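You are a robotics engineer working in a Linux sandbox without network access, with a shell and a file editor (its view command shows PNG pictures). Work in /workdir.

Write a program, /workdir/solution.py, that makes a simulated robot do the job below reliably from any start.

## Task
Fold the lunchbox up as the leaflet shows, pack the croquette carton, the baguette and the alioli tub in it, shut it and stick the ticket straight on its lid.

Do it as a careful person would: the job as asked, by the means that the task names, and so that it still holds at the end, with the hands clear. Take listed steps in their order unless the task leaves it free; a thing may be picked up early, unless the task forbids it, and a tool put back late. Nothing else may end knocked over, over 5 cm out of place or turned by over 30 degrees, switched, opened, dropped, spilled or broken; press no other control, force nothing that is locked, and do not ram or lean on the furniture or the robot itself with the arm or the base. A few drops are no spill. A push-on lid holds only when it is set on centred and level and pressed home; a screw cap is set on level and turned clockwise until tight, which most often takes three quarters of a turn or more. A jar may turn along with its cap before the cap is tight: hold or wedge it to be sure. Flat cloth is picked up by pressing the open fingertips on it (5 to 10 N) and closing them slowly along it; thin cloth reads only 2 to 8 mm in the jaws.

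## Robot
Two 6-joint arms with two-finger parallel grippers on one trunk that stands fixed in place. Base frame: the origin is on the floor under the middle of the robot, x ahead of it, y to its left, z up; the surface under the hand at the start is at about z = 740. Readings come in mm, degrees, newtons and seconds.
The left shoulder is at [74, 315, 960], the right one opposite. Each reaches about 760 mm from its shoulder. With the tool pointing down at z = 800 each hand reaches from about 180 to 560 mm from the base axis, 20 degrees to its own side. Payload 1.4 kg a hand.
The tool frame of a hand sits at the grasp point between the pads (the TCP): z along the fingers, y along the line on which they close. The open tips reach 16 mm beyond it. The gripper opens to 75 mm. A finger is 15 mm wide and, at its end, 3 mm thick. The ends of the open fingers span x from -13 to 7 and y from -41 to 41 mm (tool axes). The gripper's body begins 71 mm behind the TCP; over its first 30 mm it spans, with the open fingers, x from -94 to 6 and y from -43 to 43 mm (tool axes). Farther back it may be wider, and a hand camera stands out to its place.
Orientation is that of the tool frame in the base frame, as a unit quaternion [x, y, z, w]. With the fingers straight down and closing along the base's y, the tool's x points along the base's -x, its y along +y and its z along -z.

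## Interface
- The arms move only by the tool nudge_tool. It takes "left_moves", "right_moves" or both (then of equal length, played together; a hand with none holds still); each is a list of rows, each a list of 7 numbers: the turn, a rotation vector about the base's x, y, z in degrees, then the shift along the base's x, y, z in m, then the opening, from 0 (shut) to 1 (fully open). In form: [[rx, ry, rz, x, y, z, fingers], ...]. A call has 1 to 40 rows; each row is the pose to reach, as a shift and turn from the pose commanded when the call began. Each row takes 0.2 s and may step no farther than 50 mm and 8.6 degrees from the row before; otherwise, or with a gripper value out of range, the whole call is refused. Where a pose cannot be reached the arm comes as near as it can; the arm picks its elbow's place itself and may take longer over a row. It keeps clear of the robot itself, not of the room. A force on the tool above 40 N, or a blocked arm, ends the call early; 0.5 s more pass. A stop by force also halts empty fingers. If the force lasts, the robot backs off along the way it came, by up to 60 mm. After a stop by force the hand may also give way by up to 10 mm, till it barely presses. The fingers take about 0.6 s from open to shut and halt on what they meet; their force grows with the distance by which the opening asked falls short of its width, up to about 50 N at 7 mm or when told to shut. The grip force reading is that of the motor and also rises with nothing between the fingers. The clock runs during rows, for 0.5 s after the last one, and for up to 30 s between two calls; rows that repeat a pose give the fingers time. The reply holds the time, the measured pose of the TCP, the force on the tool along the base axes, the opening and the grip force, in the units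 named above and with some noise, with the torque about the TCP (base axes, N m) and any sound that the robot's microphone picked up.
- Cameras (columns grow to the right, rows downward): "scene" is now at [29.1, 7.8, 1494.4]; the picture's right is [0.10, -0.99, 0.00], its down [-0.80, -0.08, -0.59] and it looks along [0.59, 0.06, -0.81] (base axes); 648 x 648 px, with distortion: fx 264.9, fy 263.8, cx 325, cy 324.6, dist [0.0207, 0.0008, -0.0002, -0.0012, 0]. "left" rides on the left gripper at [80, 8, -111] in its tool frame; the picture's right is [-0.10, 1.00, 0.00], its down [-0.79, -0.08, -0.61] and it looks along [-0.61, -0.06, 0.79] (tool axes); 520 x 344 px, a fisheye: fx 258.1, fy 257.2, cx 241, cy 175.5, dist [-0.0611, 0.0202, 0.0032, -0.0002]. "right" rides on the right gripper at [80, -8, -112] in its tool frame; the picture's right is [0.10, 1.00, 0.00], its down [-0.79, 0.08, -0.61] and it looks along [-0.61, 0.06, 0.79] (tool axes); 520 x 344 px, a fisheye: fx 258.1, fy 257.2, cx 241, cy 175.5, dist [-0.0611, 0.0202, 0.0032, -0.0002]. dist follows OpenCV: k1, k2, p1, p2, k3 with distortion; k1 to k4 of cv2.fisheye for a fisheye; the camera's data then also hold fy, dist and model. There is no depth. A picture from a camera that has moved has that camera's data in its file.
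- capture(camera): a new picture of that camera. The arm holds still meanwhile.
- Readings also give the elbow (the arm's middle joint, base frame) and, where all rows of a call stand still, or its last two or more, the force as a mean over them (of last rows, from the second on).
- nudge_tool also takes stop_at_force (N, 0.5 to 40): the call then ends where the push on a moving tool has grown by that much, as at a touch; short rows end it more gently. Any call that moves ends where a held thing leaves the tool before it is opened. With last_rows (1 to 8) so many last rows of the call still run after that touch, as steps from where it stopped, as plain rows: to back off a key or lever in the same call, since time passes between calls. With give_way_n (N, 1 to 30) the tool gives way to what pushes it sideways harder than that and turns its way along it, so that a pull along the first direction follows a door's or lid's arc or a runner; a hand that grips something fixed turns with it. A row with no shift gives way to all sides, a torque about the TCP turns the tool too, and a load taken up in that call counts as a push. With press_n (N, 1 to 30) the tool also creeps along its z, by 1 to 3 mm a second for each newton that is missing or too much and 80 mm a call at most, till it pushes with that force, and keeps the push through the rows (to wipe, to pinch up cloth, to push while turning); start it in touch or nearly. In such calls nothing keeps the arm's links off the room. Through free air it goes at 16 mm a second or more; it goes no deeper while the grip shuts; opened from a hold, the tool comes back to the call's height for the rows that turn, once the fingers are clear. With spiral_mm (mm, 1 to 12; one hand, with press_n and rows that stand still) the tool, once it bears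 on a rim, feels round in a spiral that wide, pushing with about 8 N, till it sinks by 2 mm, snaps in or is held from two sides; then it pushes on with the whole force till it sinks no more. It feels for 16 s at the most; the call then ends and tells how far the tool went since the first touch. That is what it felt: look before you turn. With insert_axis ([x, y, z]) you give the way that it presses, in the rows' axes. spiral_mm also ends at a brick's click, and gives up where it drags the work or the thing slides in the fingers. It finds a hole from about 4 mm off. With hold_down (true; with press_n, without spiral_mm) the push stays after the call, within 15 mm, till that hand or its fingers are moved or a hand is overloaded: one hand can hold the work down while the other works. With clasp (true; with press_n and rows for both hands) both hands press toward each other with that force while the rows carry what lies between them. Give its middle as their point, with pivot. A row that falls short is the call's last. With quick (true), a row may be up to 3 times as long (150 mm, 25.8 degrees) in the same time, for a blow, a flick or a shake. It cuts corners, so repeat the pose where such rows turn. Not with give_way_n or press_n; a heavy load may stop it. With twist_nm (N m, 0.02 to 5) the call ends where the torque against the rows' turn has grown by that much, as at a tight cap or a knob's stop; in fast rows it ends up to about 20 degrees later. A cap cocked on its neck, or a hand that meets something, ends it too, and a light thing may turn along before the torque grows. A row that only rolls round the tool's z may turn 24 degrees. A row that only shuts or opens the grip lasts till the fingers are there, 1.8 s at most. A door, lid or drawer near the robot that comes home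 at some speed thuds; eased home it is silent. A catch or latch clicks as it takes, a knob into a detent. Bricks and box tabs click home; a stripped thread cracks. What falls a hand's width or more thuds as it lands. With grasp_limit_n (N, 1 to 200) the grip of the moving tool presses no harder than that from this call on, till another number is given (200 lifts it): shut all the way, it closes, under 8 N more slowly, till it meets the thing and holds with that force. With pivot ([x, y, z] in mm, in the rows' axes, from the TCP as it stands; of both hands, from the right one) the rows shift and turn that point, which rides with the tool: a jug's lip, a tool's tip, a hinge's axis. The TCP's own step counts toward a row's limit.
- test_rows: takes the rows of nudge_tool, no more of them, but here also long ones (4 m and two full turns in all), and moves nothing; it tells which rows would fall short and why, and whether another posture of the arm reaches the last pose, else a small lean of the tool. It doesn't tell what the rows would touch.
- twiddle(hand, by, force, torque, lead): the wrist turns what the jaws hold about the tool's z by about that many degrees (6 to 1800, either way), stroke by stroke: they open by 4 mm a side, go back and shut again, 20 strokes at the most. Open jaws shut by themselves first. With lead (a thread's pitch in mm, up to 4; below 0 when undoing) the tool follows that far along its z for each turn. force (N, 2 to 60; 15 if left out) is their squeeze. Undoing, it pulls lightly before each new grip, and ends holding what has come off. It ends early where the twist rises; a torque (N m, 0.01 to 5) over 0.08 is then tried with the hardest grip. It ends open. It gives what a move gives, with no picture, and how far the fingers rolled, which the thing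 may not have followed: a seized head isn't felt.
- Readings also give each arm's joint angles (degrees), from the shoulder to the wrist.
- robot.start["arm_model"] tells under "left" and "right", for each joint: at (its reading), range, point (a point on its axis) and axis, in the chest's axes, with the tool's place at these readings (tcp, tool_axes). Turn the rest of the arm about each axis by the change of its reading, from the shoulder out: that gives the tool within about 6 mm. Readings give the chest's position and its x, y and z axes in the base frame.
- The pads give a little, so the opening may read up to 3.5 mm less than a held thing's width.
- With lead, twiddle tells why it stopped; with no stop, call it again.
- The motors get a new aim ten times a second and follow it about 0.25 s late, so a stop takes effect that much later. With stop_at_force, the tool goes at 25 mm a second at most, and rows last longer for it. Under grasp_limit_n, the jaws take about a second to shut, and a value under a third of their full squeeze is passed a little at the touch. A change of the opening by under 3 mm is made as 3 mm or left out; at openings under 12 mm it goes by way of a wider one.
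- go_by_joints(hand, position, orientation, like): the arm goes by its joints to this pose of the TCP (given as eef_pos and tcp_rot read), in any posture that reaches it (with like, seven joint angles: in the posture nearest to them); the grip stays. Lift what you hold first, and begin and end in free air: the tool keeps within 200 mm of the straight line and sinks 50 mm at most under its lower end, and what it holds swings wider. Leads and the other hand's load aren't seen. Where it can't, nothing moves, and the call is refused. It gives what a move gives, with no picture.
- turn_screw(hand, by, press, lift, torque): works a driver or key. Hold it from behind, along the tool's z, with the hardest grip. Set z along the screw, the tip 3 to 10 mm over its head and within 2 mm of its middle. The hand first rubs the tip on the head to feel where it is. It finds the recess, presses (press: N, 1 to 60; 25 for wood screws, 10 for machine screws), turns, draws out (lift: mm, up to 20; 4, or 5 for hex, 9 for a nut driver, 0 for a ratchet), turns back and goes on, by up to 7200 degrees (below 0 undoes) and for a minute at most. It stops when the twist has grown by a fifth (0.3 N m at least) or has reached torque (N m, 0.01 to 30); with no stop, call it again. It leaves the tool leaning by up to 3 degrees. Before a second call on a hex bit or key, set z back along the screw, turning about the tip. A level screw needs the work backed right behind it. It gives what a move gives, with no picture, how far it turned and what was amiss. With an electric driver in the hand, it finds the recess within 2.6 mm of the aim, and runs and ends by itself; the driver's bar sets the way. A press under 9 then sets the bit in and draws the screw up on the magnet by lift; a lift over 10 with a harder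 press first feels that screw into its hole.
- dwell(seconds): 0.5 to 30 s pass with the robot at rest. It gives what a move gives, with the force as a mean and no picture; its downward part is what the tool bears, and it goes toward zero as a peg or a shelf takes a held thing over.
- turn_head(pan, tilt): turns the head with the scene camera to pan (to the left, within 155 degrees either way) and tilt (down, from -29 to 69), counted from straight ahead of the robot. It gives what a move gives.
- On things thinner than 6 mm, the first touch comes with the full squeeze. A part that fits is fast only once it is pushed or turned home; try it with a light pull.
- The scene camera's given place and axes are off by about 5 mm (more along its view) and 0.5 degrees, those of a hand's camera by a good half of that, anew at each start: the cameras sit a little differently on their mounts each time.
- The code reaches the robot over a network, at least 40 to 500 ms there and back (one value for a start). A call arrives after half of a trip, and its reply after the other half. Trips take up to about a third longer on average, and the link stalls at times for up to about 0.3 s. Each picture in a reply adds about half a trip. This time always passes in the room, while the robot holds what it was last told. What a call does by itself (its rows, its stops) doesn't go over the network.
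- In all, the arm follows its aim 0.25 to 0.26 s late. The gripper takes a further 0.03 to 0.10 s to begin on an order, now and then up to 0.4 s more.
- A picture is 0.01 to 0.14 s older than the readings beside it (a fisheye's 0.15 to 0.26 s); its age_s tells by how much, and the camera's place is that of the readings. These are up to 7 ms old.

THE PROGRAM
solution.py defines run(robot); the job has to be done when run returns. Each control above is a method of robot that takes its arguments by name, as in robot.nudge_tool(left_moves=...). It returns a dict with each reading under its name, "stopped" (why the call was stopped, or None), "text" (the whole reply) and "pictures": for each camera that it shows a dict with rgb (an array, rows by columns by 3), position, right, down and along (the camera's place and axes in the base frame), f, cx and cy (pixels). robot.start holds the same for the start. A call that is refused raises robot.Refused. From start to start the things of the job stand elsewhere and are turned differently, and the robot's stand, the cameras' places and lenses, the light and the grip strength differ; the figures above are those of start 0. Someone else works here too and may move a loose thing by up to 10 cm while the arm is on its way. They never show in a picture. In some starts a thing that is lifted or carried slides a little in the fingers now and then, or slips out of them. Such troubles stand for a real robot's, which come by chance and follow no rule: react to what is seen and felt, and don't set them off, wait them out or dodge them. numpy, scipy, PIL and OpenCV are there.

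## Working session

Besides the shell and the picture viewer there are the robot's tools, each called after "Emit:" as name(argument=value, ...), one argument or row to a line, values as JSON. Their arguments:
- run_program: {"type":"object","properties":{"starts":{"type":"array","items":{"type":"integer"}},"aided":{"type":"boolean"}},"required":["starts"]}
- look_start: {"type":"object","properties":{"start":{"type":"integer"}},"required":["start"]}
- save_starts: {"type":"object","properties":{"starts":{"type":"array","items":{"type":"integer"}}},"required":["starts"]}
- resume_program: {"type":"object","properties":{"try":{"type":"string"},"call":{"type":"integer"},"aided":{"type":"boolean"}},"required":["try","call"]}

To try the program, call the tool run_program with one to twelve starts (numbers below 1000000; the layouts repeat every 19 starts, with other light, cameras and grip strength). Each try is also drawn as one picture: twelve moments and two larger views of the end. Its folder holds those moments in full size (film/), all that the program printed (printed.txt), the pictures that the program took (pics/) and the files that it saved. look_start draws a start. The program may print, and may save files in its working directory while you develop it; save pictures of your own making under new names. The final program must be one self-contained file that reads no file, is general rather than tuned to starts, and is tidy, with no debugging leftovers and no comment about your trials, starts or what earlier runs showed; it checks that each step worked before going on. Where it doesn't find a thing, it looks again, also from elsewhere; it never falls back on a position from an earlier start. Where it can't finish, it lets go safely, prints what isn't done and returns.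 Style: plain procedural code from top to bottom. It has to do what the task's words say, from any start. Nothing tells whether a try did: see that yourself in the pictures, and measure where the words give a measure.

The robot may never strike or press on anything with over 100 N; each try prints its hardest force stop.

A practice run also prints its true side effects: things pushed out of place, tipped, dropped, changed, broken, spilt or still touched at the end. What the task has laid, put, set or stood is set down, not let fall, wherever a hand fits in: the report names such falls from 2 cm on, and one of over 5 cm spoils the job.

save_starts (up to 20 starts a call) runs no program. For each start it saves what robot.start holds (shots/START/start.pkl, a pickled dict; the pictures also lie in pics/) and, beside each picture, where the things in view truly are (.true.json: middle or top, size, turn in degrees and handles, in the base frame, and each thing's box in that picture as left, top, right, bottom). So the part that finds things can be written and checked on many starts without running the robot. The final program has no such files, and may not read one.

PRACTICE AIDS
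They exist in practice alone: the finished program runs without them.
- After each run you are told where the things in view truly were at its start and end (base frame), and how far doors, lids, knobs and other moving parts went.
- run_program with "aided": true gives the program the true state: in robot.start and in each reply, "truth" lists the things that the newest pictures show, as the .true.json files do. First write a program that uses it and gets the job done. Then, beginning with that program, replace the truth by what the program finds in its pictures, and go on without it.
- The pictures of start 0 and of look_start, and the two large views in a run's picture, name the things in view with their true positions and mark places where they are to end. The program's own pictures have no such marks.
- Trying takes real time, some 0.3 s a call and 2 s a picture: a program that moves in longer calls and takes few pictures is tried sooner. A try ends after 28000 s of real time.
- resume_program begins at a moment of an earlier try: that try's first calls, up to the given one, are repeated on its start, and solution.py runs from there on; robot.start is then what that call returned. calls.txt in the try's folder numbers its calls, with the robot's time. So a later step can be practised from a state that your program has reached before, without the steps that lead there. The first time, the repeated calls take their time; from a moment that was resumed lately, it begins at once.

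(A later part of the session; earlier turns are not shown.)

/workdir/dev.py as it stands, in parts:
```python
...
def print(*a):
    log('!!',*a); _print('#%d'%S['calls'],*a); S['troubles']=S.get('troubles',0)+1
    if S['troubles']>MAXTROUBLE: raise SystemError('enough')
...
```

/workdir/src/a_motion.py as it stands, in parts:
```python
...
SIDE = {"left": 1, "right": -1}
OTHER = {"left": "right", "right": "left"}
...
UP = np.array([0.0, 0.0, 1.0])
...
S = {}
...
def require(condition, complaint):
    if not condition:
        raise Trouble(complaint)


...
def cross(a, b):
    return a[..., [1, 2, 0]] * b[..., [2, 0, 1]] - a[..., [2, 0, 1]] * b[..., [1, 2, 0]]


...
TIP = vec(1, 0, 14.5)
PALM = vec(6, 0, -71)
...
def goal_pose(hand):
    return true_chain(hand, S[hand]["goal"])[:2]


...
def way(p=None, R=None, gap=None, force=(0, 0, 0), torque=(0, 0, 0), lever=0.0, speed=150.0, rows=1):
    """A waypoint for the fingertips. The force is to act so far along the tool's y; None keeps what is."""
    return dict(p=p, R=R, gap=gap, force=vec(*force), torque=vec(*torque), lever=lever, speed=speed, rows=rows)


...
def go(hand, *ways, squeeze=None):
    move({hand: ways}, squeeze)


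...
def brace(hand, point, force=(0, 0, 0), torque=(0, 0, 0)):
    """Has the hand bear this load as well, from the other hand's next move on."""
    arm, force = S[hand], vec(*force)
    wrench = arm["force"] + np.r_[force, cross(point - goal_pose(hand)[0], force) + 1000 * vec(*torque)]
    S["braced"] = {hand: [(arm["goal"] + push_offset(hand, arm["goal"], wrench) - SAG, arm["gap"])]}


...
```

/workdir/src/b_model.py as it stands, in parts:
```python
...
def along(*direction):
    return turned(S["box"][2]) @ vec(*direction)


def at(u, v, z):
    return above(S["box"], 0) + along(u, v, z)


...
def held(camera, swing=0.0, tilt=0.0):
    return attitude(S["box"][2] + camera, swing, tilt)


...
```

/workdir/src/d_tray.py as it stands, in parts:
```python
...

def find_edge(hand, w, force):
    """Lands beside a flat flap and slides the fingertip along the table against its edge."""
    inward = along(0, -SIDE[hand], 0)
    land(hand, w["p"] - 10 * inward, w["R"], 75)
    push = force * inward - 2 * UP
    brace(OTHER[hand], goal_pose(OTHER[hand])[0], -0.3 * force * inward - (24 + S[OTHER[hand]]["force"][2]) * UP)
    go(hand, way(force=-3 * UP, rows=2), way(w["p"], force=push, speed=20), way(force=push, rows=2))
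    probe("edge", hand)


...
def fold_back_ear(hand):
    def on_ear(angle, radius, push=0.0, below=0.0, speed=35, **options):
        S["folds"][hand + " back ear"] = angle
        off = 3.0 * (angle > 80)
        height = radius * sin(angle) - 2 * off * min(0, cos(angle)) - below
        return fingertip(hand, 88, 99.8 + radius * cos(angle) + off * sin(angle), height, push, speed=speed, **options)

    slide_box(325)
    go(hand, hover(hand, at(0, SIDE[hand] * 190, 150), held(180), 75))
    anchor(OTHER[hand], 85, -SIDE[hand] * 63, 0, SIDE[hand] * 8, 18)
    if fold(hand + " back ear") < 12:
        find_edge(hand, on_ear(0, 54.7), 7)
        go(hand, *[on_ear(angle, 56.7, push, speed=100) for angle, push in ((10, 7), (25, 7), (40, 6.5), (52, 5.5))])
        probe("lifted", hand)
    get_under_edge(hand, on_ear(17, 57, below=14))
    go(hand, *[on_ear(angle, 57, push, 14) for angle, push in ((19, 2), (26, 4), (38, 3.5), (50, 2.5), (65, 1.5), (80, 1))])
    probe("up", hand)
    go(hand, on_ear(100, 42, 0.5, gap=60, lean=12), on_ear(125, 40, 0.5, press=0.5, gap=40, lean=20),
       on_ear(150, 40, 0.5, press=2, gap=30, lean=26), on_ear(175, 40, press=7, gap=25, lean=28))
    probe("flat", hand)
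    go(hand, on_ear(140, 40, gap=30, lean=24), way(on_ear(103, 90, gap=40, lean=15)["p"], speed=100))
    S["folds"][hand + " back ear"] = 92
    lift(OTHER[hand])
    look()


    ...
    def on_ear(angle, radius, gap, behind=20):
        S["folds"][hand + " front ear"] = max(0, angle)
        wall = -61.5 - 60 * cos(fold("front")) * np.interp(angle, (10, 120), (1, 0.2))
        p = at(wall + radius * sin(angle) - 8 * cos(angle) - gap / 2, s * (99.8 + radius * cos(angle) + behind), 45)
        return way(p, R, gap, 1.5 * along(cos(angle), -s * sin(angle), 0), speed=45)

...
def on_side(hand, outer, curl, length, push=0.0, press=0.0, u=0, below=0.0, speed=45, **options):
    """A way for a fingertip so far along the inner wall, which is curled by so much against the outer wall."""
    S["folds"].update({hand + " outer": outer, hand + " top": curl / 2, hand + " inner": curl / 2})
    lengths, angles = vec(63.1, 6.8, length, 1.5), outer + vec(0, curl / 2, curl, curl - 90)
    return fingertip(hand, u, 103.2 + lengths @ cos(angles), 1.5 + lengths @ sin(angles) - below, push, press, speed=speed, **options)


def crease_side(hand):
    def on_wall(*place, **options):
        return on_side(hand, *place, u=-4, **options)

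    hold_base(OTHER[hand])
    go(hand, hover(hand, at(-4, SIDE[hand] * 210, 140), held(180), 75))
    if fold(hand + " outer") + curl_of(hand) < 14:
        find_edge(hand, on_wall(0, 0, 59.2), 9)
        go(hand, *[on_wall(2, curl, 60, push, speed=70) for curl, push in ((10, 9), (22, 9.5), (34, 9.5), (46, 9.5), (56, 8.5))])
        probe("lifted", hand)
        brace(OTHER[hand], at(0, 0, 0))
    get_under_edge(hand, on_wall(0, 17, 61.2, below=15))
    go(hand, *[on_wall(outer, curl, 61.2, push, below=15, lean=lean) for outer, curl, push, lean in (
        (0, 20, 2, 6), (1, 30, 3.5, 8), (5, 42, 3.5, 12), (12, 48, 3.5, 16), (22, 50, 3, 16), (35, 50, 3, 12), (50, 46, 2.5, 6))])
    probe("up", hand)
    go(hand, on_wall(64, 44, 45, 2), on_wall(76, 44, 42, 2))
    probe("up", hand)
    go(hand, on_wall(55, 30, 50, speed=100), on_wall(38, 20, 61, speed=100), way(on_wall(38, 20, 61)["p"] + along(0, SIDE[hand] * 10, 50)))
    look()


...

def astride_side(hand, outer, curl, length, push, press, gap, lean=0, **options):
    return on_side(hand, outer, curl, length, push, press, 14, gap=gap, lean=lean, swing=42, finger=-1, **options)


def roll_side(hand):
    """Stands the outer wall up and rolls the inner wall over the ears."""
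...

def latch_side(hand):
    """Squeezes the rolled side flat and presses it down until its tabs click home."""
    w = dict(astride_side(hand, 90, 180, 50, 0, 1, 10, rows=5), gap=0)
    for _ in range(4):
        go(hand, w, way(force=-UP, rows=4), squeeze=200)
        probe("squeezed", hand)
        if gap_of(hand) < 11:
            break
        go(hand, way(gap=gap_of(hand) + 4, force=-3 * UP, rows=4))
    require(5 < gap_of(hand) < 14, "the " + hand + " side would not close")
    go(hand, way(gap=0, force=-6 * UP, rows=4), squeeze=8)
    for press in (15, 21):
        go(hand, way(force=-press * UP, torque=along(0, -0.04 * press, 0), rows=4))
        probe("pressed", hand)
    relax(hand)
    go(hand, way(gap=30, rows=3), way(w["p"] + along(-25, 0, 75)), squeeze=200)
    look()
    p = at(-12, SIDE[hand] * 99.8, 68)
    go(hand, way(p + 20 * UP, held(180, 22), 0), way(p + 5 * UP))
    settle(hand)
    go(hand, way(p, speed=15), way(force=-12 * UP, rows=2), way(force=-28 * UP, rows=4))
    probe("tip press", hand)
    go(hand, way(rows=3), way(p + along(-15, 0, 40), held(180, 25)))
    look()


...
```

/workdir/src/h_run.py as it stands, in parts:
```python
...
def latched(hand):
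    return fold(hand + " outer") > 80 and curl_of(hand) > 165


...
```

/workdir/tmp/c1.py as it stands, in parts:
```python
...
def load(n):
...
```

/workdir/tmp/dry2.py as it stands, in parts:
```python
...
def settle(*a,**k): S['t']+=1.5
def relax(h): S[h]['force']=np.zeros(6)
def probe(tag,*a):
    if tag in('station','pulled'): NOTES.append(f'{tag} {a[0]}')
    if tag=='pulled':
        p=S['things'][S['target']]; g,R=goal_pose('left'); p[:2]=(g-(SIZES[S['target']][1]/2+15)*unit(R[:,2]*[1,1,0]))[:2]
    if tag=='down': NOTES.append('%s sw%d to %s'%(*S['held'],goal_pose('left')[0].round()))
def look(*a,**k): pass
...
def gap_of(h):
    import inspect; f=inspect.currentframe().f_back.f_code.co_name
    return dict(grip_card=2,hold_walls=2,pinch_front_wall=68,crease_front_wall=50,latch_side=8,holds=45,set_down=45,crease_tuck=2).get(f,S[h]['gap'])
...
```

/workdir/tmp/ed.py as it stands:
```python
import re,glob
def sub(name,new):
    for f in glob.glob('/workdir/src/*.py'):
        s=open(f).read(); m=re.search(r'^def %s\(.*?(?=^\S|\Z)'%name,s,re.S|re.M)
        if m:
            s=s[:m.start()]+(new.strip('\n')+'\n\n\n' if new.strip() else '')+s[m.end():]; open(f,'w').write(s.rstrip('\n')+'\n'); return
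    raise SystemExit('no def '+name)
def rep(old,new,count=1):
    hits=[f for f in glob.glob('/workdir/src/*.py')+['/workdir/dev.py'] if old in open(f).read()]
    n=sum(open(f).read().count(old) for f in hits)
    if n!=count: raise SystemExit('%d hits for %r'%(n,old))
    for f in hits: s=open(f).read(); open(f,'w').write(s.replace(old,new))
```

```bash
cd /workdir
cat > tmp/e.py <<'E'
import sys; sys.path.insert(0,'tmp')
from ed import *
rep('''        find_edge(hand, on_wall(0, 0, 59.2), 9)
        go(hand, *[on_wall(2, curl, 60, push, speed=70) for curl, push in ((10, 9), (22, 9.5), (34, 9.5), (46, 9.5), (56, 8.5))])
''','''        find_edge(hand, on_wall(0, 0, 59.2))
        go(hand, *[on_wall(outer, curl, 60, push) for outer, curl, push in ((2, 8, 7), (5, 18, 7), (8, 30, 6.5), (11, 40, 6), (15, 50, 5.5), (19, 58, 4.5))])
''')
rep('def find_edge(hand, w, force):','def find_edge(hand, w):')
rep('''    push = force * inward - 2 * UP
    brace(OTHER[hand], goal_pose(OTHER[hand])[0], -0.3 * force * inward - (24 + S[OTHER[hand]]["force"][2]) * UP)''','''    push = 7 * inward - 2 * UP
    brace(OTHER[hand], goal_pose(OTHER[hand])[0], -2 * inward - (22 + S[OTHER[hand]]["force"][2]) * UP)''')
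rep('find_edge(hand, on_ear(0, 54.7), 7)','find_edge(hand, on_ear(0, 54.7))')
sub('astride_side','''
def astride_side(hand, outer, curl, length, push, press, gap, lean=0, **options):
    swing = np.interp(curl, (140, 165), (42, 48))
    return on_side(hand, outer, curl, length, push, press, 20, gap=gap, lean=lean, swing=swing, finger=-1, **options)
''')
sub('latch_side','''
def latch_side(hand):
    """Squeezes the rolled side flat and presses it down with the palm until its tabs click home."""
    w, clicks = dict(astride_side(hand, 90, 180, 48, 0, 1, 10, rows=5), gap=0), S["clicks"]
    for _ in range(4):
        go(hand, w, way(force=-UP, rows=4), squeeze=200)
        probe("squeezed", hand)
        if gap_of(hand) < 11:
            break
        go(hand, way(gap=gap_of(hand) + 4, force=-3 * UP, rows=4))
    require(5 < gap_of(hand) < 14, "the " + hand + " side would not close")
    go(hand, way(w["p"] - 4 * UP, gap=0, force=-4 * UP, rows=4), squeeze=8)
    for press in (14, 22, 30):
        go(hand, way(force=-press * UP, torque=cross(w["R"] @ (PALM - TIP), -press * UP) / 1000, rows=4))
        probe("pressed", hand)
    relax(hand)
    go(hand, way(gap=30, rows=3), way(w["p"] + along(-25, 0, 75)), squeeze=200)
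    look()
''')
E
python3 tmp/e.py && python3 mk.py --cheat look,survey,things,spot --trouble 0 --first 12 --run 078_start5 --last 13
```

```text
resume 078_start5 call 244
```

Emit:
resume_program(
  try="078_start5",
  call=244,
  aided=true,
)

```text
start 5: the program ran to its end; ended at 405 s after 76 calls; force stops 0; side effects: menu box left back ear is still touched; menu box left front ear is still touched; picture: runs/079_start5/film.png
truly, at the start (base frame, mm): lunchbox middle [352.0, 15.0, 741.0], turned -94.0 degrees; croquette carton middle [649.0, 225.0, 756.0], turned -86.0 degrees; lunchbox inside top [356.0, 14.0, 743.0], turned -94.0 degrees; baguette middle [661.0, 354.0, 755.0], turned 151.0 degrees; alioli tub middle [465.0, 390.0, 762.0], turned 42.0 degrees; ticket middle [598.0, -298.0, 815.0], turned -98.0 degrees; lunchbox left inner wall middle [365.0, 218.0, 741.0], turned to 0.0 degrees (shut 90.0, open 0.0); lunchbox right front ear middle [252.0, -107.0, 741.0], turned to -0.0 degrees (shut 90.0, open 0.0); lunchbox left wall top middle [363.0, 184.0, 741.0], turned to 0.0 degrees (shut 90.0, open 0.0); lunchbox left outer wall middle [361.0, 149.0, 741.0], turned to 0.0 degrees (shut 90.0, open 0.0); lunchbox front wall middle [260.0, 21.0, 741.0], turned to 0.0 degrees (shut 90.0, open 0.0); lunchbox right outer wall middle [343.0, -120.0, 741.0], turned to 0.0 degrees (shut 90.0, open 0.0); lunchbox right wall top middle [341.0, -155.0, 741.0], turned to 0.0 degrees (shut 90.0, open 0.0); lunchbox left back ear middle [452.0, 136.0, 741.0], turned to 0.0 degrees (shut 90.0, open 0.0); lunchbox left front ear middle [269.0, 148.0, 741.0], turned to -0.0 degrees (shut 90.0, open 0.0); lunchbox right inner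 wall middle [339.0, -189.0, 741.0], turned to 0.0 degrees (shut 90.0, open 0.0)
truly, at the end (base frame, mm): lunchbox middle [393.0, 0.0, 742.0], turned -90.0 degrees; croquette carton middle [649.0, 225.0, 756.0], turned -86.0 degrees; lunchbox inside top [397.0, 0.0, 744.0], turned -90.0 degrees; baguette middle [661.0, 354.0, 755.0], turned 151.0 degrees; alioli tub middle [465.0, 390.0, 762.0], turned 42.0 degrees; ticket middle [598.0, -298.0, 815.0], turned -98.0 degrees; lunchbox left back ear middle [427.0, 100.0, 773.0], turned to 89.7 degrees (shut 90.0, open 0.0); lunchbox left outer wall middle [392.0, 130.0, 758.0], turned to 31.1 degrees (shut 90.0, open 0.0); lunchbox right inner wall middle [393.0, -113.0, 809.0], turned to 76.5 degrees (shut 90.0, open 0.0); lunchbox left front ear middle [358.0, 100.0, 772.0], turned to 89.4 degrees (shut 90.0, open 0.0); lunchbox right wall top middle [394.0, -142.0, 797.0], turned to 35.1 degrees (shut 90.0, open 0.0); lunchbox left wall top middle [392.0, 160.0, 776.0], turned to 5.4 degrees (shut 90.0, open 0.0); lunchbox right front ear middle [359.0, -102.0, 774.0], turned to 86.6 degrees (shut 90.0, open 0.0); lunchbox right outer wall middle [394.0, -123.0, 768.0], turned to 51.6 degrees (shut 90.0, open 0.0); lunchbox right lid wing middle [459.0, -114.0, 867.0], turned to 0.0 degrees (shut 90.0, open 0.0); lunchbox left inner wall middle [392.0, 176.0, 806.0], turned to 28.8 degrees (shut 90.0, open 0.0)
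truly, parts that move: lunchbox left inner wall turns from 90 (shut) to 0 (open) degrees: 0 at the start, 0 to 48.6 on the way, 28.8 at the end; lunchbox right front ear turns from 90 (shut) to 0 (open) degrees: -0 at the start, -0 to 90 on the way, 86.6 at the end; lunchbox left wall top turns from 90 (shut) to 0 (open) degrees: 0 at the start, 0 to 12.2 on the way, 5.4 at the end; lunchbox left outer wall turns from 90 (shut) to 0 (open) degrees: 0 at the start, 0 to 70.9 on the way, 31.1 at the end; lunchbox front wall turns from 90 (shut) to 0 (open) degrees: 0 at the start, 0 to 89.2 on the way, 89.2 at the end; lunchbox right outer wall turns from 90 (shut) to 0 (open) degrees: 0 at the start, 0 to 90.5 on the way, 51.6 at the end; lunchbox right wall top turns from 90 (shut) to 0 (open) degrees: 0 at the start, 0 to 63.7 on the way, 35.1 at the end; lunchbox left back ear turns from 90 (shut) to 0 (open) degrees: 0 at the start, 0 to 89.8 on the way, 89.7 at the end
#320 close the right side: it did not take
END enough 12
```

```bash
cd /workdir && python3 tmp/lg.py '079*' 12 50 | tail -9; grep -E 'pressed|squeezed' runs/079_start5/log.txt | cut -c1-220
```

```text
roll 140 #305 r [18,-91,38]e[-2,0,-3] r1F[-2,1,3] g 38.1 | [1,0,0] LI29 RI126 RO88 RT16
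roll 150 #307 r [25,-89,34]e[4,3,5] r1F[-1,1,3] g 35.1 | [1,0,0] RI129
roll 158 #309 r [25,-90,19]e[5,2,1] r1F[-1,1,3] g 32.4 | [1,0,0] RI138
squeezed #310 r [24,-99,19]e[4,1,3] r1F[3,4,6] g 8.1 | [1,0,0] RI122 RT57
pressed #312 r [22,-98,15]e[2,2,3] r1F[3,3,19] g 8.7 | [1,0,0] RI119 RT61
pressed #313 r [18,-100,12]e[-2,0,-1] r1F[2,3,26] g 8.7 | [1,0,0]
pressed #314 r [15,-101,6]e[-5,-1,-6] r2F[4,3,27] g 8.7 | [1,0,0]
look e3 #320 [398,-4,0] moved [-1,-1,-1] back88 front89 RFE87 RI76 RO52 RT35
!! close the right side: it did not take
  squeezed  #310 t394 r [ 24 -99  19] e [4.4 1.3 2.6] r1 F [3 4 6] g 8.1 | [ 0.7  0.  -0. ] LI=29 LO=31 LT=5 RI=122 RO=90 RT=57
  pressed   #312 t397 r [ 22 -98  15] e [1.7 2.2 2.6] r1 F [ 3  3 19] g 8.7 | [ 1.1 -0.3 -0.2] LI=29 LO=31 LT=5 RI=119 RO=90 RT=61
  pressed   #313 t398 r [  18 -100   12] e [-1.5 -0.2 -1. ] r1 F [ 2  3 26] g 8.7 | [ 0.7 -0.3 -0. ] LI=29 LO=31 LT=5 RI=118 RO=90 RT=62
  pressed   #314 t400 r [  15 -101    6] e [-4.6 -0.7 -6.5] r2 F [ 4  3 27] g 8.7 | [ 0.8 -0.3 -0. ] LI=29 LO=31 LT=5 RI=117 RO=90 RT=63
```

```bash
cd /workdir && cat > tmp/e.py <<'E'
import sys; sys.path.insert(0,'tmp')
from ed import *
sub('latch_side','''
def latch_side(hand):
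    """Squeezes the rolled side flat and presses it down with the palm until its tabs click home."""
    def pressing(press, gap):
        return way(gap=gap, force=-press * UP, torque=cross(w["R"] @ (PALM - TIP), -press * UP) / 1000, rows=4)

    w, clicks = dict(astride_side(hand, 90, 180, 48, 0, 1, 10, rows=5), gap=0), S["clicks"]
    for _ in range(4):
        go(hand, w, way(force=-UP, rows=4), squeeze=200)
        probe("squeezed", hand)
        if gap_of(hand) < 11:
            break
        go(hand, pressing(3, gap_of(hand) + 4))
    require(5 < gap_of(hand) < 14, "the " + hand + " side would not close")
    go(hand, dict(pressing(4, 0), p=w["p"] - 4 * UP), pressing(14, 0), squeeze=8)
    probe("pressed", hand)
    for press in (16, 20, 24):
        if S["clicks"] == clicks:
            go(hand, pressing(press, 0), pressing(press, 13))
            probe("eased", hand)
            go(hand, pressing(press, 0), pressing(press, 0))
            probe("pressed", hand)
    relax(hand)
    go(hand, way(gap=30, rows=3), way(w["p"] + along(-25, 0, 75)), squeeze=200)
    look()
    require(latched(hand), "the " + hand + " side sprang open")
    p = at(-12, SIDE[hand] * 99.8, 68)
    go(hand, way(p + 20 * UP, held(180, 22), 0), way(p + 5 * UP))
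    settle(hand)
    go(hand, way(p, speed=15), way(force=-12 * UP, rows=2), way(force=-28 * UP, rows=4))
    probe("tip press", hand)
    go(hand, way(rows=3), way(p + along(-15, 0, 40), held(180, 25)))
    look()
''')
E
python3 tmp/e.py && python3 mk.py --cheat look,survey,things,spot --trouble 0 --first 12 --run 078_start5 --last 13
```

```text
resume 078_start5 call 244
```

Emit:
resume_program(
  try="078_start5",
  call=244,
  aided=true,
)

```text
start 5: the program ran to its end; ended at 489 s after 140 calls; force stops 0; side effects: menu box right side is still touched; menu box right inner is still touched; picture: runs/080_start5/film.png
truly, at the start (base frame, mm): lunchbox middle [352.0, 15.0, 741.0], turned -94.0 degrees; croquette carton middle [649.0, 225.0, 756.0], turned -86.0 degrees; lunchbox inside top [356.0, 14.0, 743.0], turned -94.0 degrees; baguette middle [661.0, 354.0, 755.0], turned 151.0 degrees; alioli tub middle [465.0, 390.0, 762.0], turned 42.0 degrees; ticket middle [598.0, -298.0, 815.0], turned -98.0 degrees; lunchbox left inner wall middle [365.0, 218.0, 741.0], turned to 0.0 degrees (shut 90.0, open 0.0); lunchbox right front ear middle [252.0, -107.0, 741.0], turned to -0.0 degrees (shut 90.0, open 0.0); lunchbox left wall top middle [363.0, 184.0, 741.0], turned to 0.0 degrees (shut 90.0, open 0.0); lunchbox left outer wall middle [361.0, 149.0, 741.0], turned to 0.0 degrees (shut 90.0, open 0.0); lunchbox front wall middle [260.0, 21.0, 741.0], turned to 0.0 degrees (shut 90.0, open 0.0); lunchbox right outer wall middle [343.0, -120.0, 741.0], turned to 0.0 degrees (shut 90.0, open 0.0); lunchbox right wall top middle [341.0, -155.0, 741.0], turned to 0.0 degrees (shut 90.0, open 0.0); lunchbox left back ear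 middle [452.0, 136.0, 741.0], turned to 0.0 degrees (shut 90.0, open 0.0); lunchbox left front ear middle [269.0, 148.0, 741.0], turned to -0.0 degrees (shut 90.0, open 0.0); lunchbox right inner wall middle [339.0, -189.0, 741.0], turned to 0.0 degrees (shut 90.0, open 0.0)
truly, at the end (base frame, mm): lunchbox middle [394.0, 1.0, 742.0], turned -89.0 degrees; croquette carton middle [649.0, 225.0, 756.0], turned -86.0 degrees; lunchbox inside top [398.0, 1.0, 743.0], turned -89.0 degrees; baguette middle [661.0, 354.0, 755.0], turned 151.0 degrees; alioli tub middle [465.0, 390.0, 762.0], turned 42.0 degrees; ticket middle [598.0, -298.0, 815.0], turned -98.0 degrees; lunchbox right inner wall middle [396.0, -96.0, 775.0], turned to 99.2 degrees (shut 90.0, open 0.0); lunchbox right outer wall middle [396.0, -103.0, 773.0], turned to 89.7 degrees (shut 90.0, open 0.0); lunchbox right wall top middle [396.0, -100.0, 805.0], turned to 81.2 degrees (shut 90.0, open 0.0); lunchbox right front ear middle [362.0, -100.0, 772.0], turned to 89.6 degrees (shut 90.0, open 0.0); lunchbox left inner wall middle [393.0, 112.0, 804.0], turned to 77.5 degrees (shut 90.0, open 0.0); lunchbox right back ear middle [431.0, -99.0, 773.0], turned to 89.5 degrees (shut 90.0, open 0.0); lunchbox left wall top middle [392.0, 143.0, 795.0], turned to 39.3 degrees (shut 90.0, open 0.0); lunchbox left front ear middle [359.0, 101.0, 772.0], turned to 86.9 degrees (shut 90.0, open 0.0); lunchbox left outer wall middle [392.0, 123.0, 766.0], turned to 51.8 degrees (shut 90.0, open 0.0); lunchbox left lid wing middle [459.0, 117.0, 865.0], turned to 0.0 degrees (shut 90.0, open 0.0)
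truly, parts that move: lunchbox left inner wall turns from 90 (shut) to 0 (open) degrees: 0 at the start, 0 to 138.2 on the way, 77.5 at the end; lunchbox right front ear turns from 90 (shut) to 0 (open) degrees: -0 at the start, -0 to 90 on the way, 89.6 at the end; lunchbox left wall top turns from 90 (shut) to 0 (open) degrees: 0 at the start, 0 to 70.8 on the way, 39.3 at the end; lunchbox left outer wall turns from 90 (shut) to 0 (open) degrees: 0 at the start, 0 to 90.5 on the way, 51.8 at the end; lunchbox front wall turns from 90 (shut) to 0 (open) degrees: 0 at the start, 0 to 89.8 on the way, 89.8 at the end; lunchbox right outer wall turns from 90 (shut) to 0 (open) degrees: 0 at the start, 0 to 90.5 on the way, 89.7 at the end; lunchbox right wall top turns from 90 (shut) to 0 (open) degrees: 0 at the start, 0 to 82.2 on the way, 81.2 at the end; lunchbox left back ear turns from 90 (shut) to 0 (open) degrees: 0 at the start, 0 to 91.2 on the way, 89.6 at the end
#384 close the left side: the left side sprang open
END enough 13
```

```bash
cd /workdir && grep -E 'pressed|squeezed|eased|>>|tip press' runs/080_start5/log.txt | sed -e 's/ t[0-9]* / /; s/|.*\]/|/; s/  */ /g' | cut -c1-150
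```

```text
 squeezed #312 r [ 23 -99 19] e [2.9 1.3 2.2] r1 F [3 4 7] g 8.1 | LI=29 LO=31 LT=5 RI=122 RO=90 RT=57
 pressed #313 r [ 20 -99 14] e [-0.3 0.9 1.9] r1 F [ 2 3 20] g 8.7 | LI=29 LO=31 LT=5 RI=119 RO=90 RT=60
 eased #314 r [ 21 -97 15] e [1.2 2.7 2.1] r1 F [ 0 0 20] g 12.6 | LI=29 LO=31 LT=5 RI=106 RO=90 RT=70
 pressed #315 r [ 21 -99 14] e [0.7 1.1 1.5] r0 F [ 0 1 20] g 8.7 | LI=29 LO=31 LT=5 RI=106 RO=90 RT=74
 >> #316 heard: click, click
 eased #316 r [ 19 -99 11] e [-1.4 1.1 -1.4] r0 F [-2 1 21] g 12.6 | LI=29 LO=31 LT=5 RI=99 RO=90 RT=80
 pressed #317 r [ 20 -98 12] e [ 0.3 1.8 -0.5] r0 F [-2 0 22] g 8.7 | LI=29 LO=31 LT=5 RI=98 RO=90 RT=82
 tip press #327 r [ -22 -101 57] e [ -9.9 -1.6 -10.9] r2 F [ 1 2 26] g 0.0 | LI=29 LO=31 LT=5 RI=98 RO=90 RT=81
 squeezed #371 l [ 23 100 20] e [ 3. -0.3 3.2] r1 F [ 4 -4 6] g 8.1 | LI=122 LT=57 RI=99 RT=81
 pressed #372 l [ 20 102 16] e [-0.4 1.6 3.3] r1 F [ 1 -3 21] g 8.7 | LI=119 LT=61 RI=99 RT=81
 eased #373 l [ 22 100 17] e [ 2.3 -0.1 4.1] r1 F [-2 1 23] g 12.9 | LI=106 LT=70 RI=99 RT=81
 pressed #374 l [22 99 17] e [ 1.8 -1.1 4.3] r1 F [-1 2 23] g 11.4 | LI=108 LT=69 RI=99 RT=81
 eased #375 l [ 20 102 15] e [0.1 1.8 2.1] r1 F [-3 2 26] g 12.6 | LI=108 LT=70 RI=99 RT=81
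 pressed #376 l [ 21 101 15] e [0.9 1.2 2.2] r0 F [-2 3 26] g 11.1 | LI=108 LT=69 RI=99 RT=81
 eased #377 l [ 18 102 10] e [-2.4 1.8 -2.2] r1 F [-2 1 26] g 14.1 | LI=107 LT=70 RI=99 RT=81
 pressed #378 l [ 17 103 10] e [-2.5 3.1 -2.2] r1 F [-3 4 29] g 10.5 | LI=109 LT=69 RI=99 RT=81
```

```bash
cd /workdir && cat > tmp/e.py <<'E'
import sys; sys.path.insert(0,'tmp')
from ed import *
rep('''            go(hand, pressing(press, 0), pressing(press, 0))
''','''            go(hand, dict(pressing(12, 13), rows=1), pressing(12, 0), pressing(press, 0), squeeze=22)
''')
E
python3 tmp/e.py && python3 mk.py --cheat look,survey,things,spot --trouble 0 --first 10 --run 074_start5
```

```text
resume 074_start5 call 202
```

Emit:
resume_program(
  try="074_start5",
  call=202,
  aided=true,
)

```text
start 5: the program ran to its end; ended at 926 s after 552 calls; force stops 0; side effects: none; picture: runs/081_start5/film.png
truly, at the start (base frame, mm): lunchbox middle [352.0, 15.0, 741.0], turned -94.0 degrees; croquette carton middle [649.0, 225.0, 756.0], turned -86.0 degrees; lunchbox inside top [356.0, 14.0, 743.0], turned -94.0 degrees; baguette middle [661.0, 354.0, 755.0], turned 151.0 degrees; alioli tub middle [465.0, 390.0, 762.0], turned 42.0 degrees; ticket middle [598.0, -298.0, 815.0], turned -98.0 degrees; lunchbox left inner wall middle [365.0, 218.0, 741.0], turned to 0.0 degrees (shut 90.0, open 0.0); lunchbox right front ear middle [252.0, -107.0, 741.0], turned to -0.0 degrees (shut 90.0, open 0.0); lunchbox left wall top middle [363.0, 184.0, 741.0], turned to 0.0 degrees (shut 90.0, open 0.0); lunchbox left outer wall middle [361.0, 149.0, 741.0], turned to 0.0 degrees (shut 90.0, open 0.0); lunchbox front wall middle [260.0, 21.0, 741.0],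 turned to 0.0 degrees (shut 90.0, open 0.0); lunchbox right outer wall middle [343.0, -120.0, 741.0], turned to 0.0 degrees (shut 90.0, open 0.0); lunchbox right wall top middle [341.0, -155.0, 741.0], turned to 0.0 degrees (shut 90.0, open 0.0); lunchbox left back ear middle [452.0, 136.0, 741.0], turned to 0.0 degrees (shut 90.0, open 0.0); lunchbox left front ear middle [269.0, 148.0, 741.0], turned to -0.0 degrees (shut 90.0, open 0.0); lunchbox right inner wall middle [339.0, -189.0, 741.0], turned to 0.0 degrees (shut 90.0, open 0.0)
truly, at the end (base frame, mm): ticket middle [401.0, -17.0, 804.0], turned -88.0 degrees; lunchbox right wall top middle [401.0, -99.0, 805.0], turned to 88.4 degrees (shut 90.0, open 0.0); lunchbox left wall top middle [399.0, 101.0, 805.0], turned to 89.7 degrees (shut 90.0, open 0.0); lunchbox right outer wall middle [401.0, -102.0, 773.0], turned to 89.6 degrees (shut 90.0, open 0.0); lunchbox left outer wall middle [399.0, 105.0, 773.0], turned to 89.6 degrees (shut 90.0, open 0.0); lunchbox right inner wall middle [401.0, -95.0, 774.0], turned to 90.9 degrees (shut 90.0, open 0.0); lunchbox left inner wall middle [399.0, 98.0, 774.0], turned to 89.7 degrees (shut 90.0, open 0.0); lunchbox left lid wing middle [399.0, 94.0, 779.0], turned to 89.1 degrees (shut 90.0, open 0.0)
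truly, parts that move: lunchbox left inner wall turns from 90 (shut) to 0 (open) degrees: 0 at the start, -1.5 to 110.9 on the way, 89.7 at the end; lunchbox right front ear turns from 90 (shut) to 0 (open) degrees: -0 at the start, -0 to 90 on the way, 89.5 at the end; lunchbox left wall top turns from 90 (shut) to 0 (open) degrees: 0 at the start, 0 to 99.7 on the way, 89.7 at the end; lunchbox left outer wall turns from 90 (shut) to 0 (open) degrees: 0 at the start, 0 to 90.4 on the way, 89.6 at the end; lunchbox front wall turns from 90 (shut) to 0 (open) degrees: 0 at the start, 0 to 89.6 on the way, 89.2 at the end; lunchbox right outer wall turns from 90 (shut) to 0 (open) degrees: 0 at the start, 0 to 90.4 on the way, 89.6 at the end; lunchbox right wall top turns from 90 (shut) to 0 (open) degrees: 0 at the start, 0 to 99.8 on the way, 88.4 at the end; lunchbox left back ear turns from 90 (shut) to 0 (open) degrees: 0 at the start, 0 to 90.3 on the way, 89.6 at the end
```

```bash
cd /workdir && mkdir -p data/r && cp runs/081_start5/data.pkl data/r/081_5.pkl; python3 tmp/lg.py '081*' 10,11,12,13 50 'lifted|up |squeez|press|eased|>>|====='; python3 tmp/lg.py '081*' 17,18,19,20 45
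```

```text
## 081_start5
===== 10 crease the left side #202
lifted #211 l [-1,117,92]e[3,-28,3] r6F[-1,2,0] g 74.4 | back35 front71 LFE86 LT12 RFE86
up #213 l [-5,93,109]e[0,-10,2] r2F[-4,3,0] g 74.7 | LI10 LO55 LT36
up #214 l [-5,52,114]e[-1,-8,4] r2F[-4,4,0] g 74.7 | LO80 LT31
===== 11 crease the right side #219
lifted #236 r [1,-118,93]e[5,27,4] r6F[-1,0,0] g 74.7 | LO36 LT17 RT10 LI.
up #238 r [-2,-94,108]e[2,10,1] r3F[-2,-3,1] g 74.7 | RI11 RO49 RT43
up #239 r [-2,-52,114]e[2,9,4] r2F[-3,-3,0] g 74.7 | RO74 RT40
===== 12 close the right side #244
squeezed #310 r [24,-98,21]e[4,2,4] r1F[1,0,2] g 8.4 | [2,0,0] LO30 RI107 RO90 RT74 back. front. LFE. RFE.
>> #311 heard: click, click
pressed #311 r [22,-97,15]e[2,2,2] r1F[-2,-1,15] g 9.6 | [2,1,0] RI100 RT80
tip press #323 r [-21,-103,57]e[-9,-3,-11] r2F[1,0,25] g 0.0 |
===== 13 close the left side #328
squeezed #367 l [21,98,18]e[1,-1,1] r1F[1,-4,7] g 8.4 | [1,-2,0] LI111 LT69 LO. RO.
>> #368 heard: click, click
pressed #368 l [18,99,15]e[-2,-1,2] r1F[-3,0,20] g 9.3 | [1,-2,0] LI100 LT80
tip press #379 l [-22,103,59]e[-10,4,-9] r2F[1,-1,26] g 0.0 | LT. LI.
## 081_start5
===== 17 fold the lid's flaps #544
look e23 #550 [406,-3,1] RI98 RT82
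in box bag[37,-22] y1 z18 t0 cro[-21,-29] y0 z19 t0 ali[-16,58] y34 z25 t0
gripped #559 l [64,79,110]e[0,0,0] r0F[1,1,0] g 2.4 | RI.
wing 0 #566 r [69,-122,131]e[2,0,0] r0F[3,0,-1] g 0.0 | RI98 RW5
wing 25 #568 r [54,-120,131]e[1,1,-1] r1F[4,-2,-2] g 0.0 | [-1,1,-1] LW2 RW16
wing 50 #570 r [54,-118,131]e[3,-4,-1] r1F[4,-4,-1] g 17.4 | [-2,2,-2] RW27
wing 75 #573 r [49,-99,134]e[-7,4,2] r1F[-1,-2,0] g 44.1 | [-1,1,-1] RW82
wing 100 #575 r [57,-84,136]e[3,4,4] r2F[1,-2,0] g 47.1 | [0,0,-1] RW111
wing 125 #577 r [58,-76,134]e[4,-3,2] r1F[-1,-2,1] g 38.4 | [1,0,0] RW129
wing 154 #579 r [57,-65,130]e[0,-5,-2] r1F[-3,-3,0] g 17.1 | [2,0,0] RW154 LW.
opened #581 r [39,-68,129]e[1,-2,-3] r1F[4,0,-1] g 74.7 | [2,1,0] RW81
look e24 #586 [407,-2,2] moved [2,1,0]
in box bag[37,-21] y1 z18 t0 cro[-21,-28] y-0 z19 t0 ali[-15,59] y34 z25 t0
gripped #592 r [63,11,202]e[2,1,0] r0F[3,2,1] g 2.1 | RI.
rolled #593 r [44,12,185]e[-1,2,-2] r1F[0,-1,2] g 2.1 | [2,2,0] tuck79
push 70 #596 r [17,12,176]e[-2,2,-8] r2F[1,1,4] g 30.3 | [2,1,0] tuck76
push 95 #598 r [17,9,163]e[0,-1,-3] r1F[0,1,5] g 30.6 | [2,1,0] tuck94
push 115 #600 r [20,8,151]e[-1,-2,-2] r1F[-2,1,6] g 30.6 | [2,1,0] tuck114
push 135 #602 r [31,5,136]e[2,-5,-5] r2F[-5,-1,4] g 30.3 | [-2,-1,0] tuck148
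push 150 #603 r [40,4,132]e[3,-6,-2] r2F[-6,-1,3] g 30.0 | [-3,-1,0] tuck165
handle #604 r [31,15,181]e[-8,5,-8] r2F[-3,0,10] g 2.1 | [1,1,1] LW-2 tuck82
opened #606 l [34,81,108]e[-1,0,-2] r1F[3,1,-1] g 74.7 | [1,1,1] LW.
wing 0 #614 l [65,122,109]e[1,1,-1] r0F[2,1,-1] g 0.0 | [1,1,1] LW12 lid-2
wing 25 #616 l [55,121,111]e[4,1,1] r1F[6,2,-2] g 0.0 | [1,1,1] LW23
wing 50 #618 l [43,112,110]e[-4,-2,0] r2F[5,3,1] g 17.4 | [1,1,1] LW63
wing 75 #621 l [53,100,113]e[1,-2,3] r1F[-3,2,-2] g 44.4 | [1,1,1] LW84
wing 100 #623 l [61,88,114]e[10,1,4] r3F[0,4,0] g 44.7 | [1,1,1] LW107
wing 125 #625 l [54,74,110]e[3,1,0] r1F[1,2,0] g 37.8 | [1,1,1] LW129
wing 154 #627 l [56,66,109]e[2,6,-1] r2F[0,3,0] g 19.2 | [1,1,2] LW153
opened #629 l [35,68,107]e[0,2,-3] r1F[3,0,-2] g 74.7 | [1,1,2] LW82
look e25 #634 [408,-1,3] moved [1,1,2] RI98
in box bag[37,-21] y1 z18 t0 cro[-22,-29] y0 z19 t0 ali[-16,59] y34 z25 t0
look e26 #640 [408,-1,3] lid.
in box bag[37,-21] y1 z18 t0 cro[-22,-29] y0 z19 t0 ali[-16,59] y34 z25 t0
===== 18 crease the lid #640
lid 12 #647 r [50,2,173]e[-5,2,-8] r2F[1,0,5] g 0.0 | lid11 tuck88 RT. RI.
lid 25 #649 r [27,1,166]e[-2,1,-7] r1F[1,0,5] g 0.0 | lid23 RT82
lid 40 #651 r [10,0,165]e[8,0,9] r2F[2,1,5] g 0.0 | [-10,-2,-3] RT85
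lid 60 #654 r [-30,-4,112]e[-5,-4,-12] r3F[0,0,4] g 0.0 | [-2,0,-1] LW88 lid61 RW88 RT.
lid 81 #657 r [-39,-4,82]e[1,-4,-3] r1F[0,0,4] g 0.0 | [-2,0,-1] lid80 tuck79 LW.
look e27 #662 [407,-1,2] moved [-1,0,-1] LW88 lid45
in box bag[38,-20] y1 z18 t0 cro[-21,-28] y0 z19 t0 ali[-15,60] y34 z25 t0
===== 19 shut the lid #662
astride #668 r [-28,-6,131]e[-3,-2,-2] r1F[0,1,0] g 69.9 |
lid 47 #671 r [-23,-5,114]e[0,0,0] r1F[-2,-1,1] g 55.8 | [1,0,0] tuck99
lid 54 #673 r [-20,-6,103]e[3,-1,0] r0F[1,1,1] g 49.2 | [6,1,0] lid55 tuck109
lid 59 #674 r [-25,-4,96]e[2,1,0] r0F[1,1,1] g 49.2 | [6,1,0] lid59
lid 64 #675 r [-29,-4,92]e[2,1,1] r0F[0,1,1] g 45.3 | [4,0,0] lid62 tuck113
lid 70 #676 r [-40,-6,82]e[-2,-1,-4] r2F[1,0,2] g 39.9 | [0,-1,-1] lid71 tuck109
lid 73 #679 r [-62,-7,82]e[-2,-2,-1] r0F[0,-1,1] g 66.6 | [-1,-1,-1] tuck103
lid 81 #681 r [-66,-7,66]e[-4,-2,-4] r1F[0,1,3] g 66.3 | [-1,-1,-1] lid82 tuck97
lid 89 #683 r [-64,-3,60]e[0,2,3] r0F[0,0,1] g 66.3 | [-1,-1,-1] lid86 tuck93
pressed #684 r [-71,-4,47]e[-7,1,-8] r2F[0,0,15] g 66.9 | [-1,-2,-1] lid91 tuck89
look e28 #689 [405,-2,1] moved [-1,-2,-1]
in box cro[-21,-28] y0 z19 t0
===== 20 stick the ticket on #689
things e29 #694 None bag[443,-24,92] cro[385,-32,-89] ali[469,387,42] tic[604,-301,-8] err[0,0,0] z75 t0
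spot ticket e30 #699 None tic[604,-301,-8] err[0,0,0] z75 t0
gripped #710 r [169,-299,80]e[1,-1,5] r1F[0,0,1] g 0.3 | RW. tuck. LW.
peeled #711 r [172,-297,152]e[0,0,-1] r0F[-1,0,-2] g 0.3 |
look e31 #717 [405,-2,1] LW89 RW89 tuck89
in box tic[3,-16] y0 z143 t38
lower #718 r [-19,-20,130]e[0,0,0] r0F[1,-1,2] g 0.3 | RW.
lower #723 r [-17,-20,112]e[1,0,0] r0F[0,1,3] g 0.3 |
lower #724 r [-18,-20,101]e[0,0,1] r0F[0,0,3] g 0.3 |
lower #729 r [-20,-21,89]e[0,-1,-1] r0F[-1,-1,2] g 0.3 |
lower #730 r [-23,-19,80]e[-1,1,0] r0F[1,-1,3] g 0.3 |
lower #731 r [-23,-20,73]e[0,0,0] r0F[-1,0,3] g 0.3 |
dab #733 l [21,-18,66]e[-1,2,0] r1F[-1,0,7] g 17.7 |
back #734 r [-49,-29,77]e[1,1,-2] r0F[1,0,-3] g 15.3 |
dab #737 l [1,-16,65]e[-1,4,-1] r1F[0,0,9] g 17.7 |
dab #739 l [-19,-18,64]e[-2,2,-2] r1F[0,1,11] g 17.7 |
dab #741 l [-25,-16,64]e[-1,4,-2] r1F[-2,1,9] g 17.7 |
look e32 #747 [405,-2,1] RW89
in box tic[0,-18] y1 z64 t2
```

View /workdir/runs/081_start5/film.png

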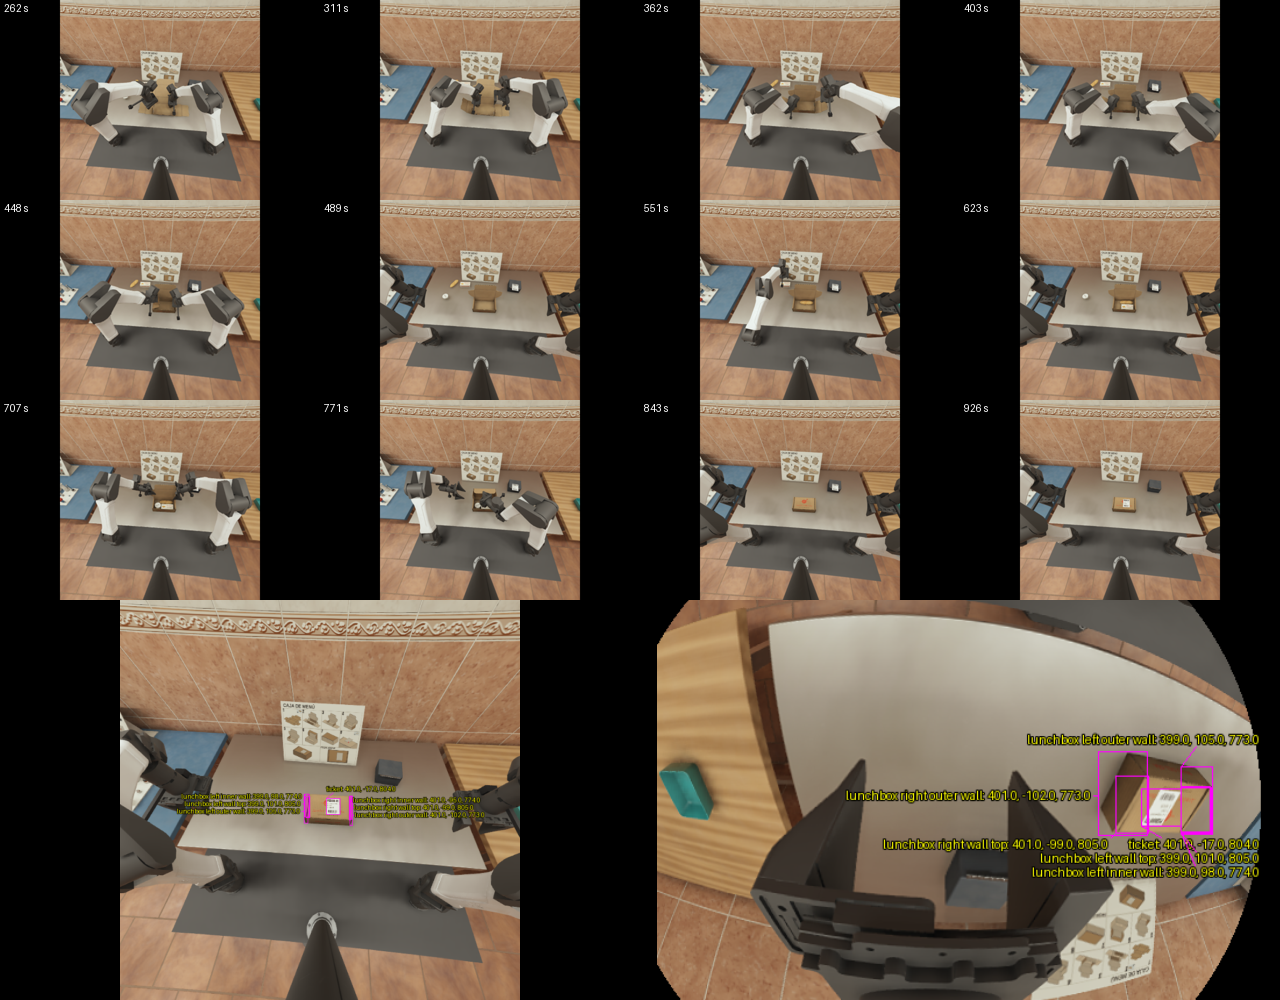

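```bash
cd /workdir && for r in 072_start0 072_start1 072_start13 072_start16 072_start2 072_start5 073_start1 073_start2 073_start5 074_start0 074_start13 074_start16 074_start5 078_start5 080_start5; do cp runs/$r/data.pkl data/r/$(echo $r | sed 's/start//').pkl; done; du -sh data/r; cat > tmp/q.py <<'E'
import pickle,numpy as np,sys
np.set_printoptions(precision=1,suppress=True,linewidth=200)
D=pickle.load(open('data/r/%s.pkl'%sys.argv[1],'rb'))
for i,e in enumerate(D['events']):
    b=e['before']
    if i%int(sys.argv[2])==0 or i<12: print(i,e['kind'],e['step'],b['calls'],b['left']['aim']-b['left']['q'],b['right']['aim']-b['right']['q'])
E
python3 tmp/q.py 074_16 6; grep -n '>>' runs/074_start16/log.txt | cut -c1-140 | head
```

```text
751M	data/r
0 things 3 2 [-0.2 -0.2 -0.6  0.2 -0.3 -0.2] [-0.2  0.4 -0.6  0.2 -0.4 -0.8]
1 things 3 6 [-0.2 -0.2 -0.6  0.2 -0.3 -0.2] [-0.2  0.4 -0.5  0.2 -0.4 -0.7]
2 spot 3 11 [ 0.1  0.8  0.4 -1.2  0.3  0.5] [-0.2  0.4 -0.5  0.2 -0.4 -0.7]
3 things 3 39 [-0.7  0.   0.2  0.6  0.1 -0.8] [-0.2  0.4 -0.5  0.2 -0.4 -0.7]
4 look 4 44 [ 0.3  1.  -0.8 -0.8 -0.8  1.4] [ 0.1  1.5 -1.9  0.9 -0.7  1. ]
5 look 4 53 [-0.1 -1.1 -1.1  2.  -0.3 -0.4] [-0.3 -1.1 -0.9  1.7  0.1 -0.5]
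6 look 4 58 [ 0.3 -1.1  0.4 -1.   0.6  1. ] [ 0.2 -1.2  0.6 -1.  -0.5 -0.6]
7 look 4 67 [-0.  -1.5 -0.4  2.5 -0.7 -0.2] [-0.3 -1.  -1.   2.9 -0.2 -0.2]
8 look 4 73 [-0.6 -1.1  0.8  0.2  0.7 -0.5] [-0.3  1.3 -2.2 -0.1 -0.9 -1.1]
9 look 4 91 [-0.6 -1.6 -0.4  0.4 -0.7 -0.4] [-0.2 -0.8 -1.3  3.   0.  -0.5]
10 look 5 97 [ 0.3  1.5 -1.4  1.5  1.4  0.7] [-0.2 -0.8  0.4 -0.4  0.4 -0.8]
11 look 5 115 [-0.1 -1.2 -0.9  2.8 -0.3 -0.1] [-0.4 -1.1 -1.2  0.8 -0.6 -0.6]
12 look 6 137 [ 0.4 -1.   1.3 -2.3  1.5  0.7] [-0.3 -0.7 -1.4  1.  -0.5 -0.5]
18 look 7 241 [ 0.7  2.1 -5.4  3.4  1.9 -1. ] [ 0.2  2.4 -4.1  1.8  1.9  2.5]
24 look 7 283 [-0.2  2.  -5.2  4.2 -0.  -4. ] [-0.5  1.9 -1.5  0.1  2.1  3.6]
30 look 9 350 [-0.2 -1.6 -1.5  2.8  1.8 -0.2] [0.  6.1 0.6 3.5 3.9 0.8]
36 look 12 405 [ 0.2 -0.3 -2.5  1.4  2.4 -2.8] [ 0.5  0.4 -0.9 -0.   2.1  2.6]
42 look 13 535 [ 0.2 -1.2 -4.2  7.6  1.4 -1. ] [ 0.   2.8 -0.6  5.2  0.2  1.7]
48 things 15 605 [ 1.5  1.  -3.6  2.4  1.3 -0.2] [ 1.   0.5 -1.2  0.   1.   2.6]
54 look 17 702 [-0.3 -1.1  1.1 -3.2 -2.9  0.1] [ 1.   0.5 -1.2 -0.   1.   2.6]
60 look 17 855 [ 0.5 -0.3 -0.2  0.2 -0.  -0.3] [-0.5  0.2 -0.5  1.5  1.  -1.1]
60:    >> #227 stopped in row 4 (left hand): the held thing left the tool; the commanded pose is now the 
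61:    >> #228 stopped in row 2 (left hand): the held thing left the tool; the commanded pose is now the 
127:    >> #485 heard: click, click
142:    >> #531 heard: click, click
208:    >> #789 stopped in row 2 (left hand): the held thing left the tool; the commanded pose is now the 
```

```bash
cd /workdir && sed -n 55,66p runs/074_start16/log.txt | cut -c1-200; grep -n -E '^ *(226|227|228|229)\b' runs/074_start16/calls.txt | cut -c1-400; grep -rh "commanded pose is now" runs/*/printed.txt runs/*/calls.txt 2>/dev/null | sed 's/.*stopped/stopped/' | cut -c1-260 | sort | uniq | head -5; df -h . | tail -1
```

```text
  pinched   #199 t274 l [-92  83  -1] e [-3.  -1.3 -3.9] r1 F [-3  0 21] g 69.5 | [-0.5 -0.3 -0.3] front=8
  tipped    #202 t280 l [-72  83   7] e [ 10.7  -0.5 -17.5] r3 F [-1  1 14] g 26.3 | [ 0.3 -0.7  0.1] back=34 front=10
  look e16 #209 [412.1  -2.7  -1.8] moved [ 5.7 -0.1 -1.3] back=38 front=10 0.2s
  pinched   #217 t298 l [-92  82  -1] e [-3.2 -2.3 -4.2] r1 F [-2  0 21] g 68.9 | [-0.3 -0.3 -0. ] front=10
  tipped    #220 t303 l [-82  83  18] e [-0.1  0.9 -7.3] r2 F [-3 -1 18] g 59.0 | [ 0.8 -0.3 -0.1] back=34 front=50
    >> #227 stopped in row 4 (left hand): the held thing left the tool; the commanded pose is now the 
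    >> #228 stopped in row 2 (left hand): the held thing left the tool; the commanded pose is now the 
  gripped   #229 t317 r [-70 -44  45] e [10.4  2.   6.5] r2 F [8 0 2] g 7.3 | [-0.  -1.2 -1.7] front=79
!! crease the front wall: the right hand missed the card
  survey e17 #240 [396.8 -12.6  -7.8] moved [-15.3  -9.9  -5.9] back=38 base=17 front=63 0.2s
  look e18 #245 [396.9 -12.6  -7.8] moved [ 0.1 -0.  -0. ] back=38 base=17 front=68 0.2s
  slid      #249 t347 l [-25  66   1] e [ 2.  -4.8 -2.2] r3 F [ 2 -4 14] g 0.0 r [  8 -52  12] e [30.5 18.7  9. ] r9 F [-2 -1  0] g 0.0 | [ -3.7 -11.4  -7.3] back=33 front=68
226:226 312.5 s nudge_tool
227:227 314.3 s nudge_tool
228:228 315.4 s nudge_tool
229:229 316.8 s nudge_tool
stopped in row 12 (right hand): the force on the tool passed its limit at 52 N (the readings are from after the stop); the commanded pose is now the measured one
stopped in row 12 (right hand): the held thing left the tool; the commanded pose is now the measured one
stopped in row 2 (left hand): the force on the tool passed its limit at 78 N (the readings are from after the stop); the commanded pose is now the measured one
stopped in row 2 (right hand): the held thing left the tool; the commanded pose is now the measured one
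stopped in row 3 (left hand): the held thing left the tool; the commanded pose is now the measured one
/dev/vda        252G  4.3G   77G   6% /
```

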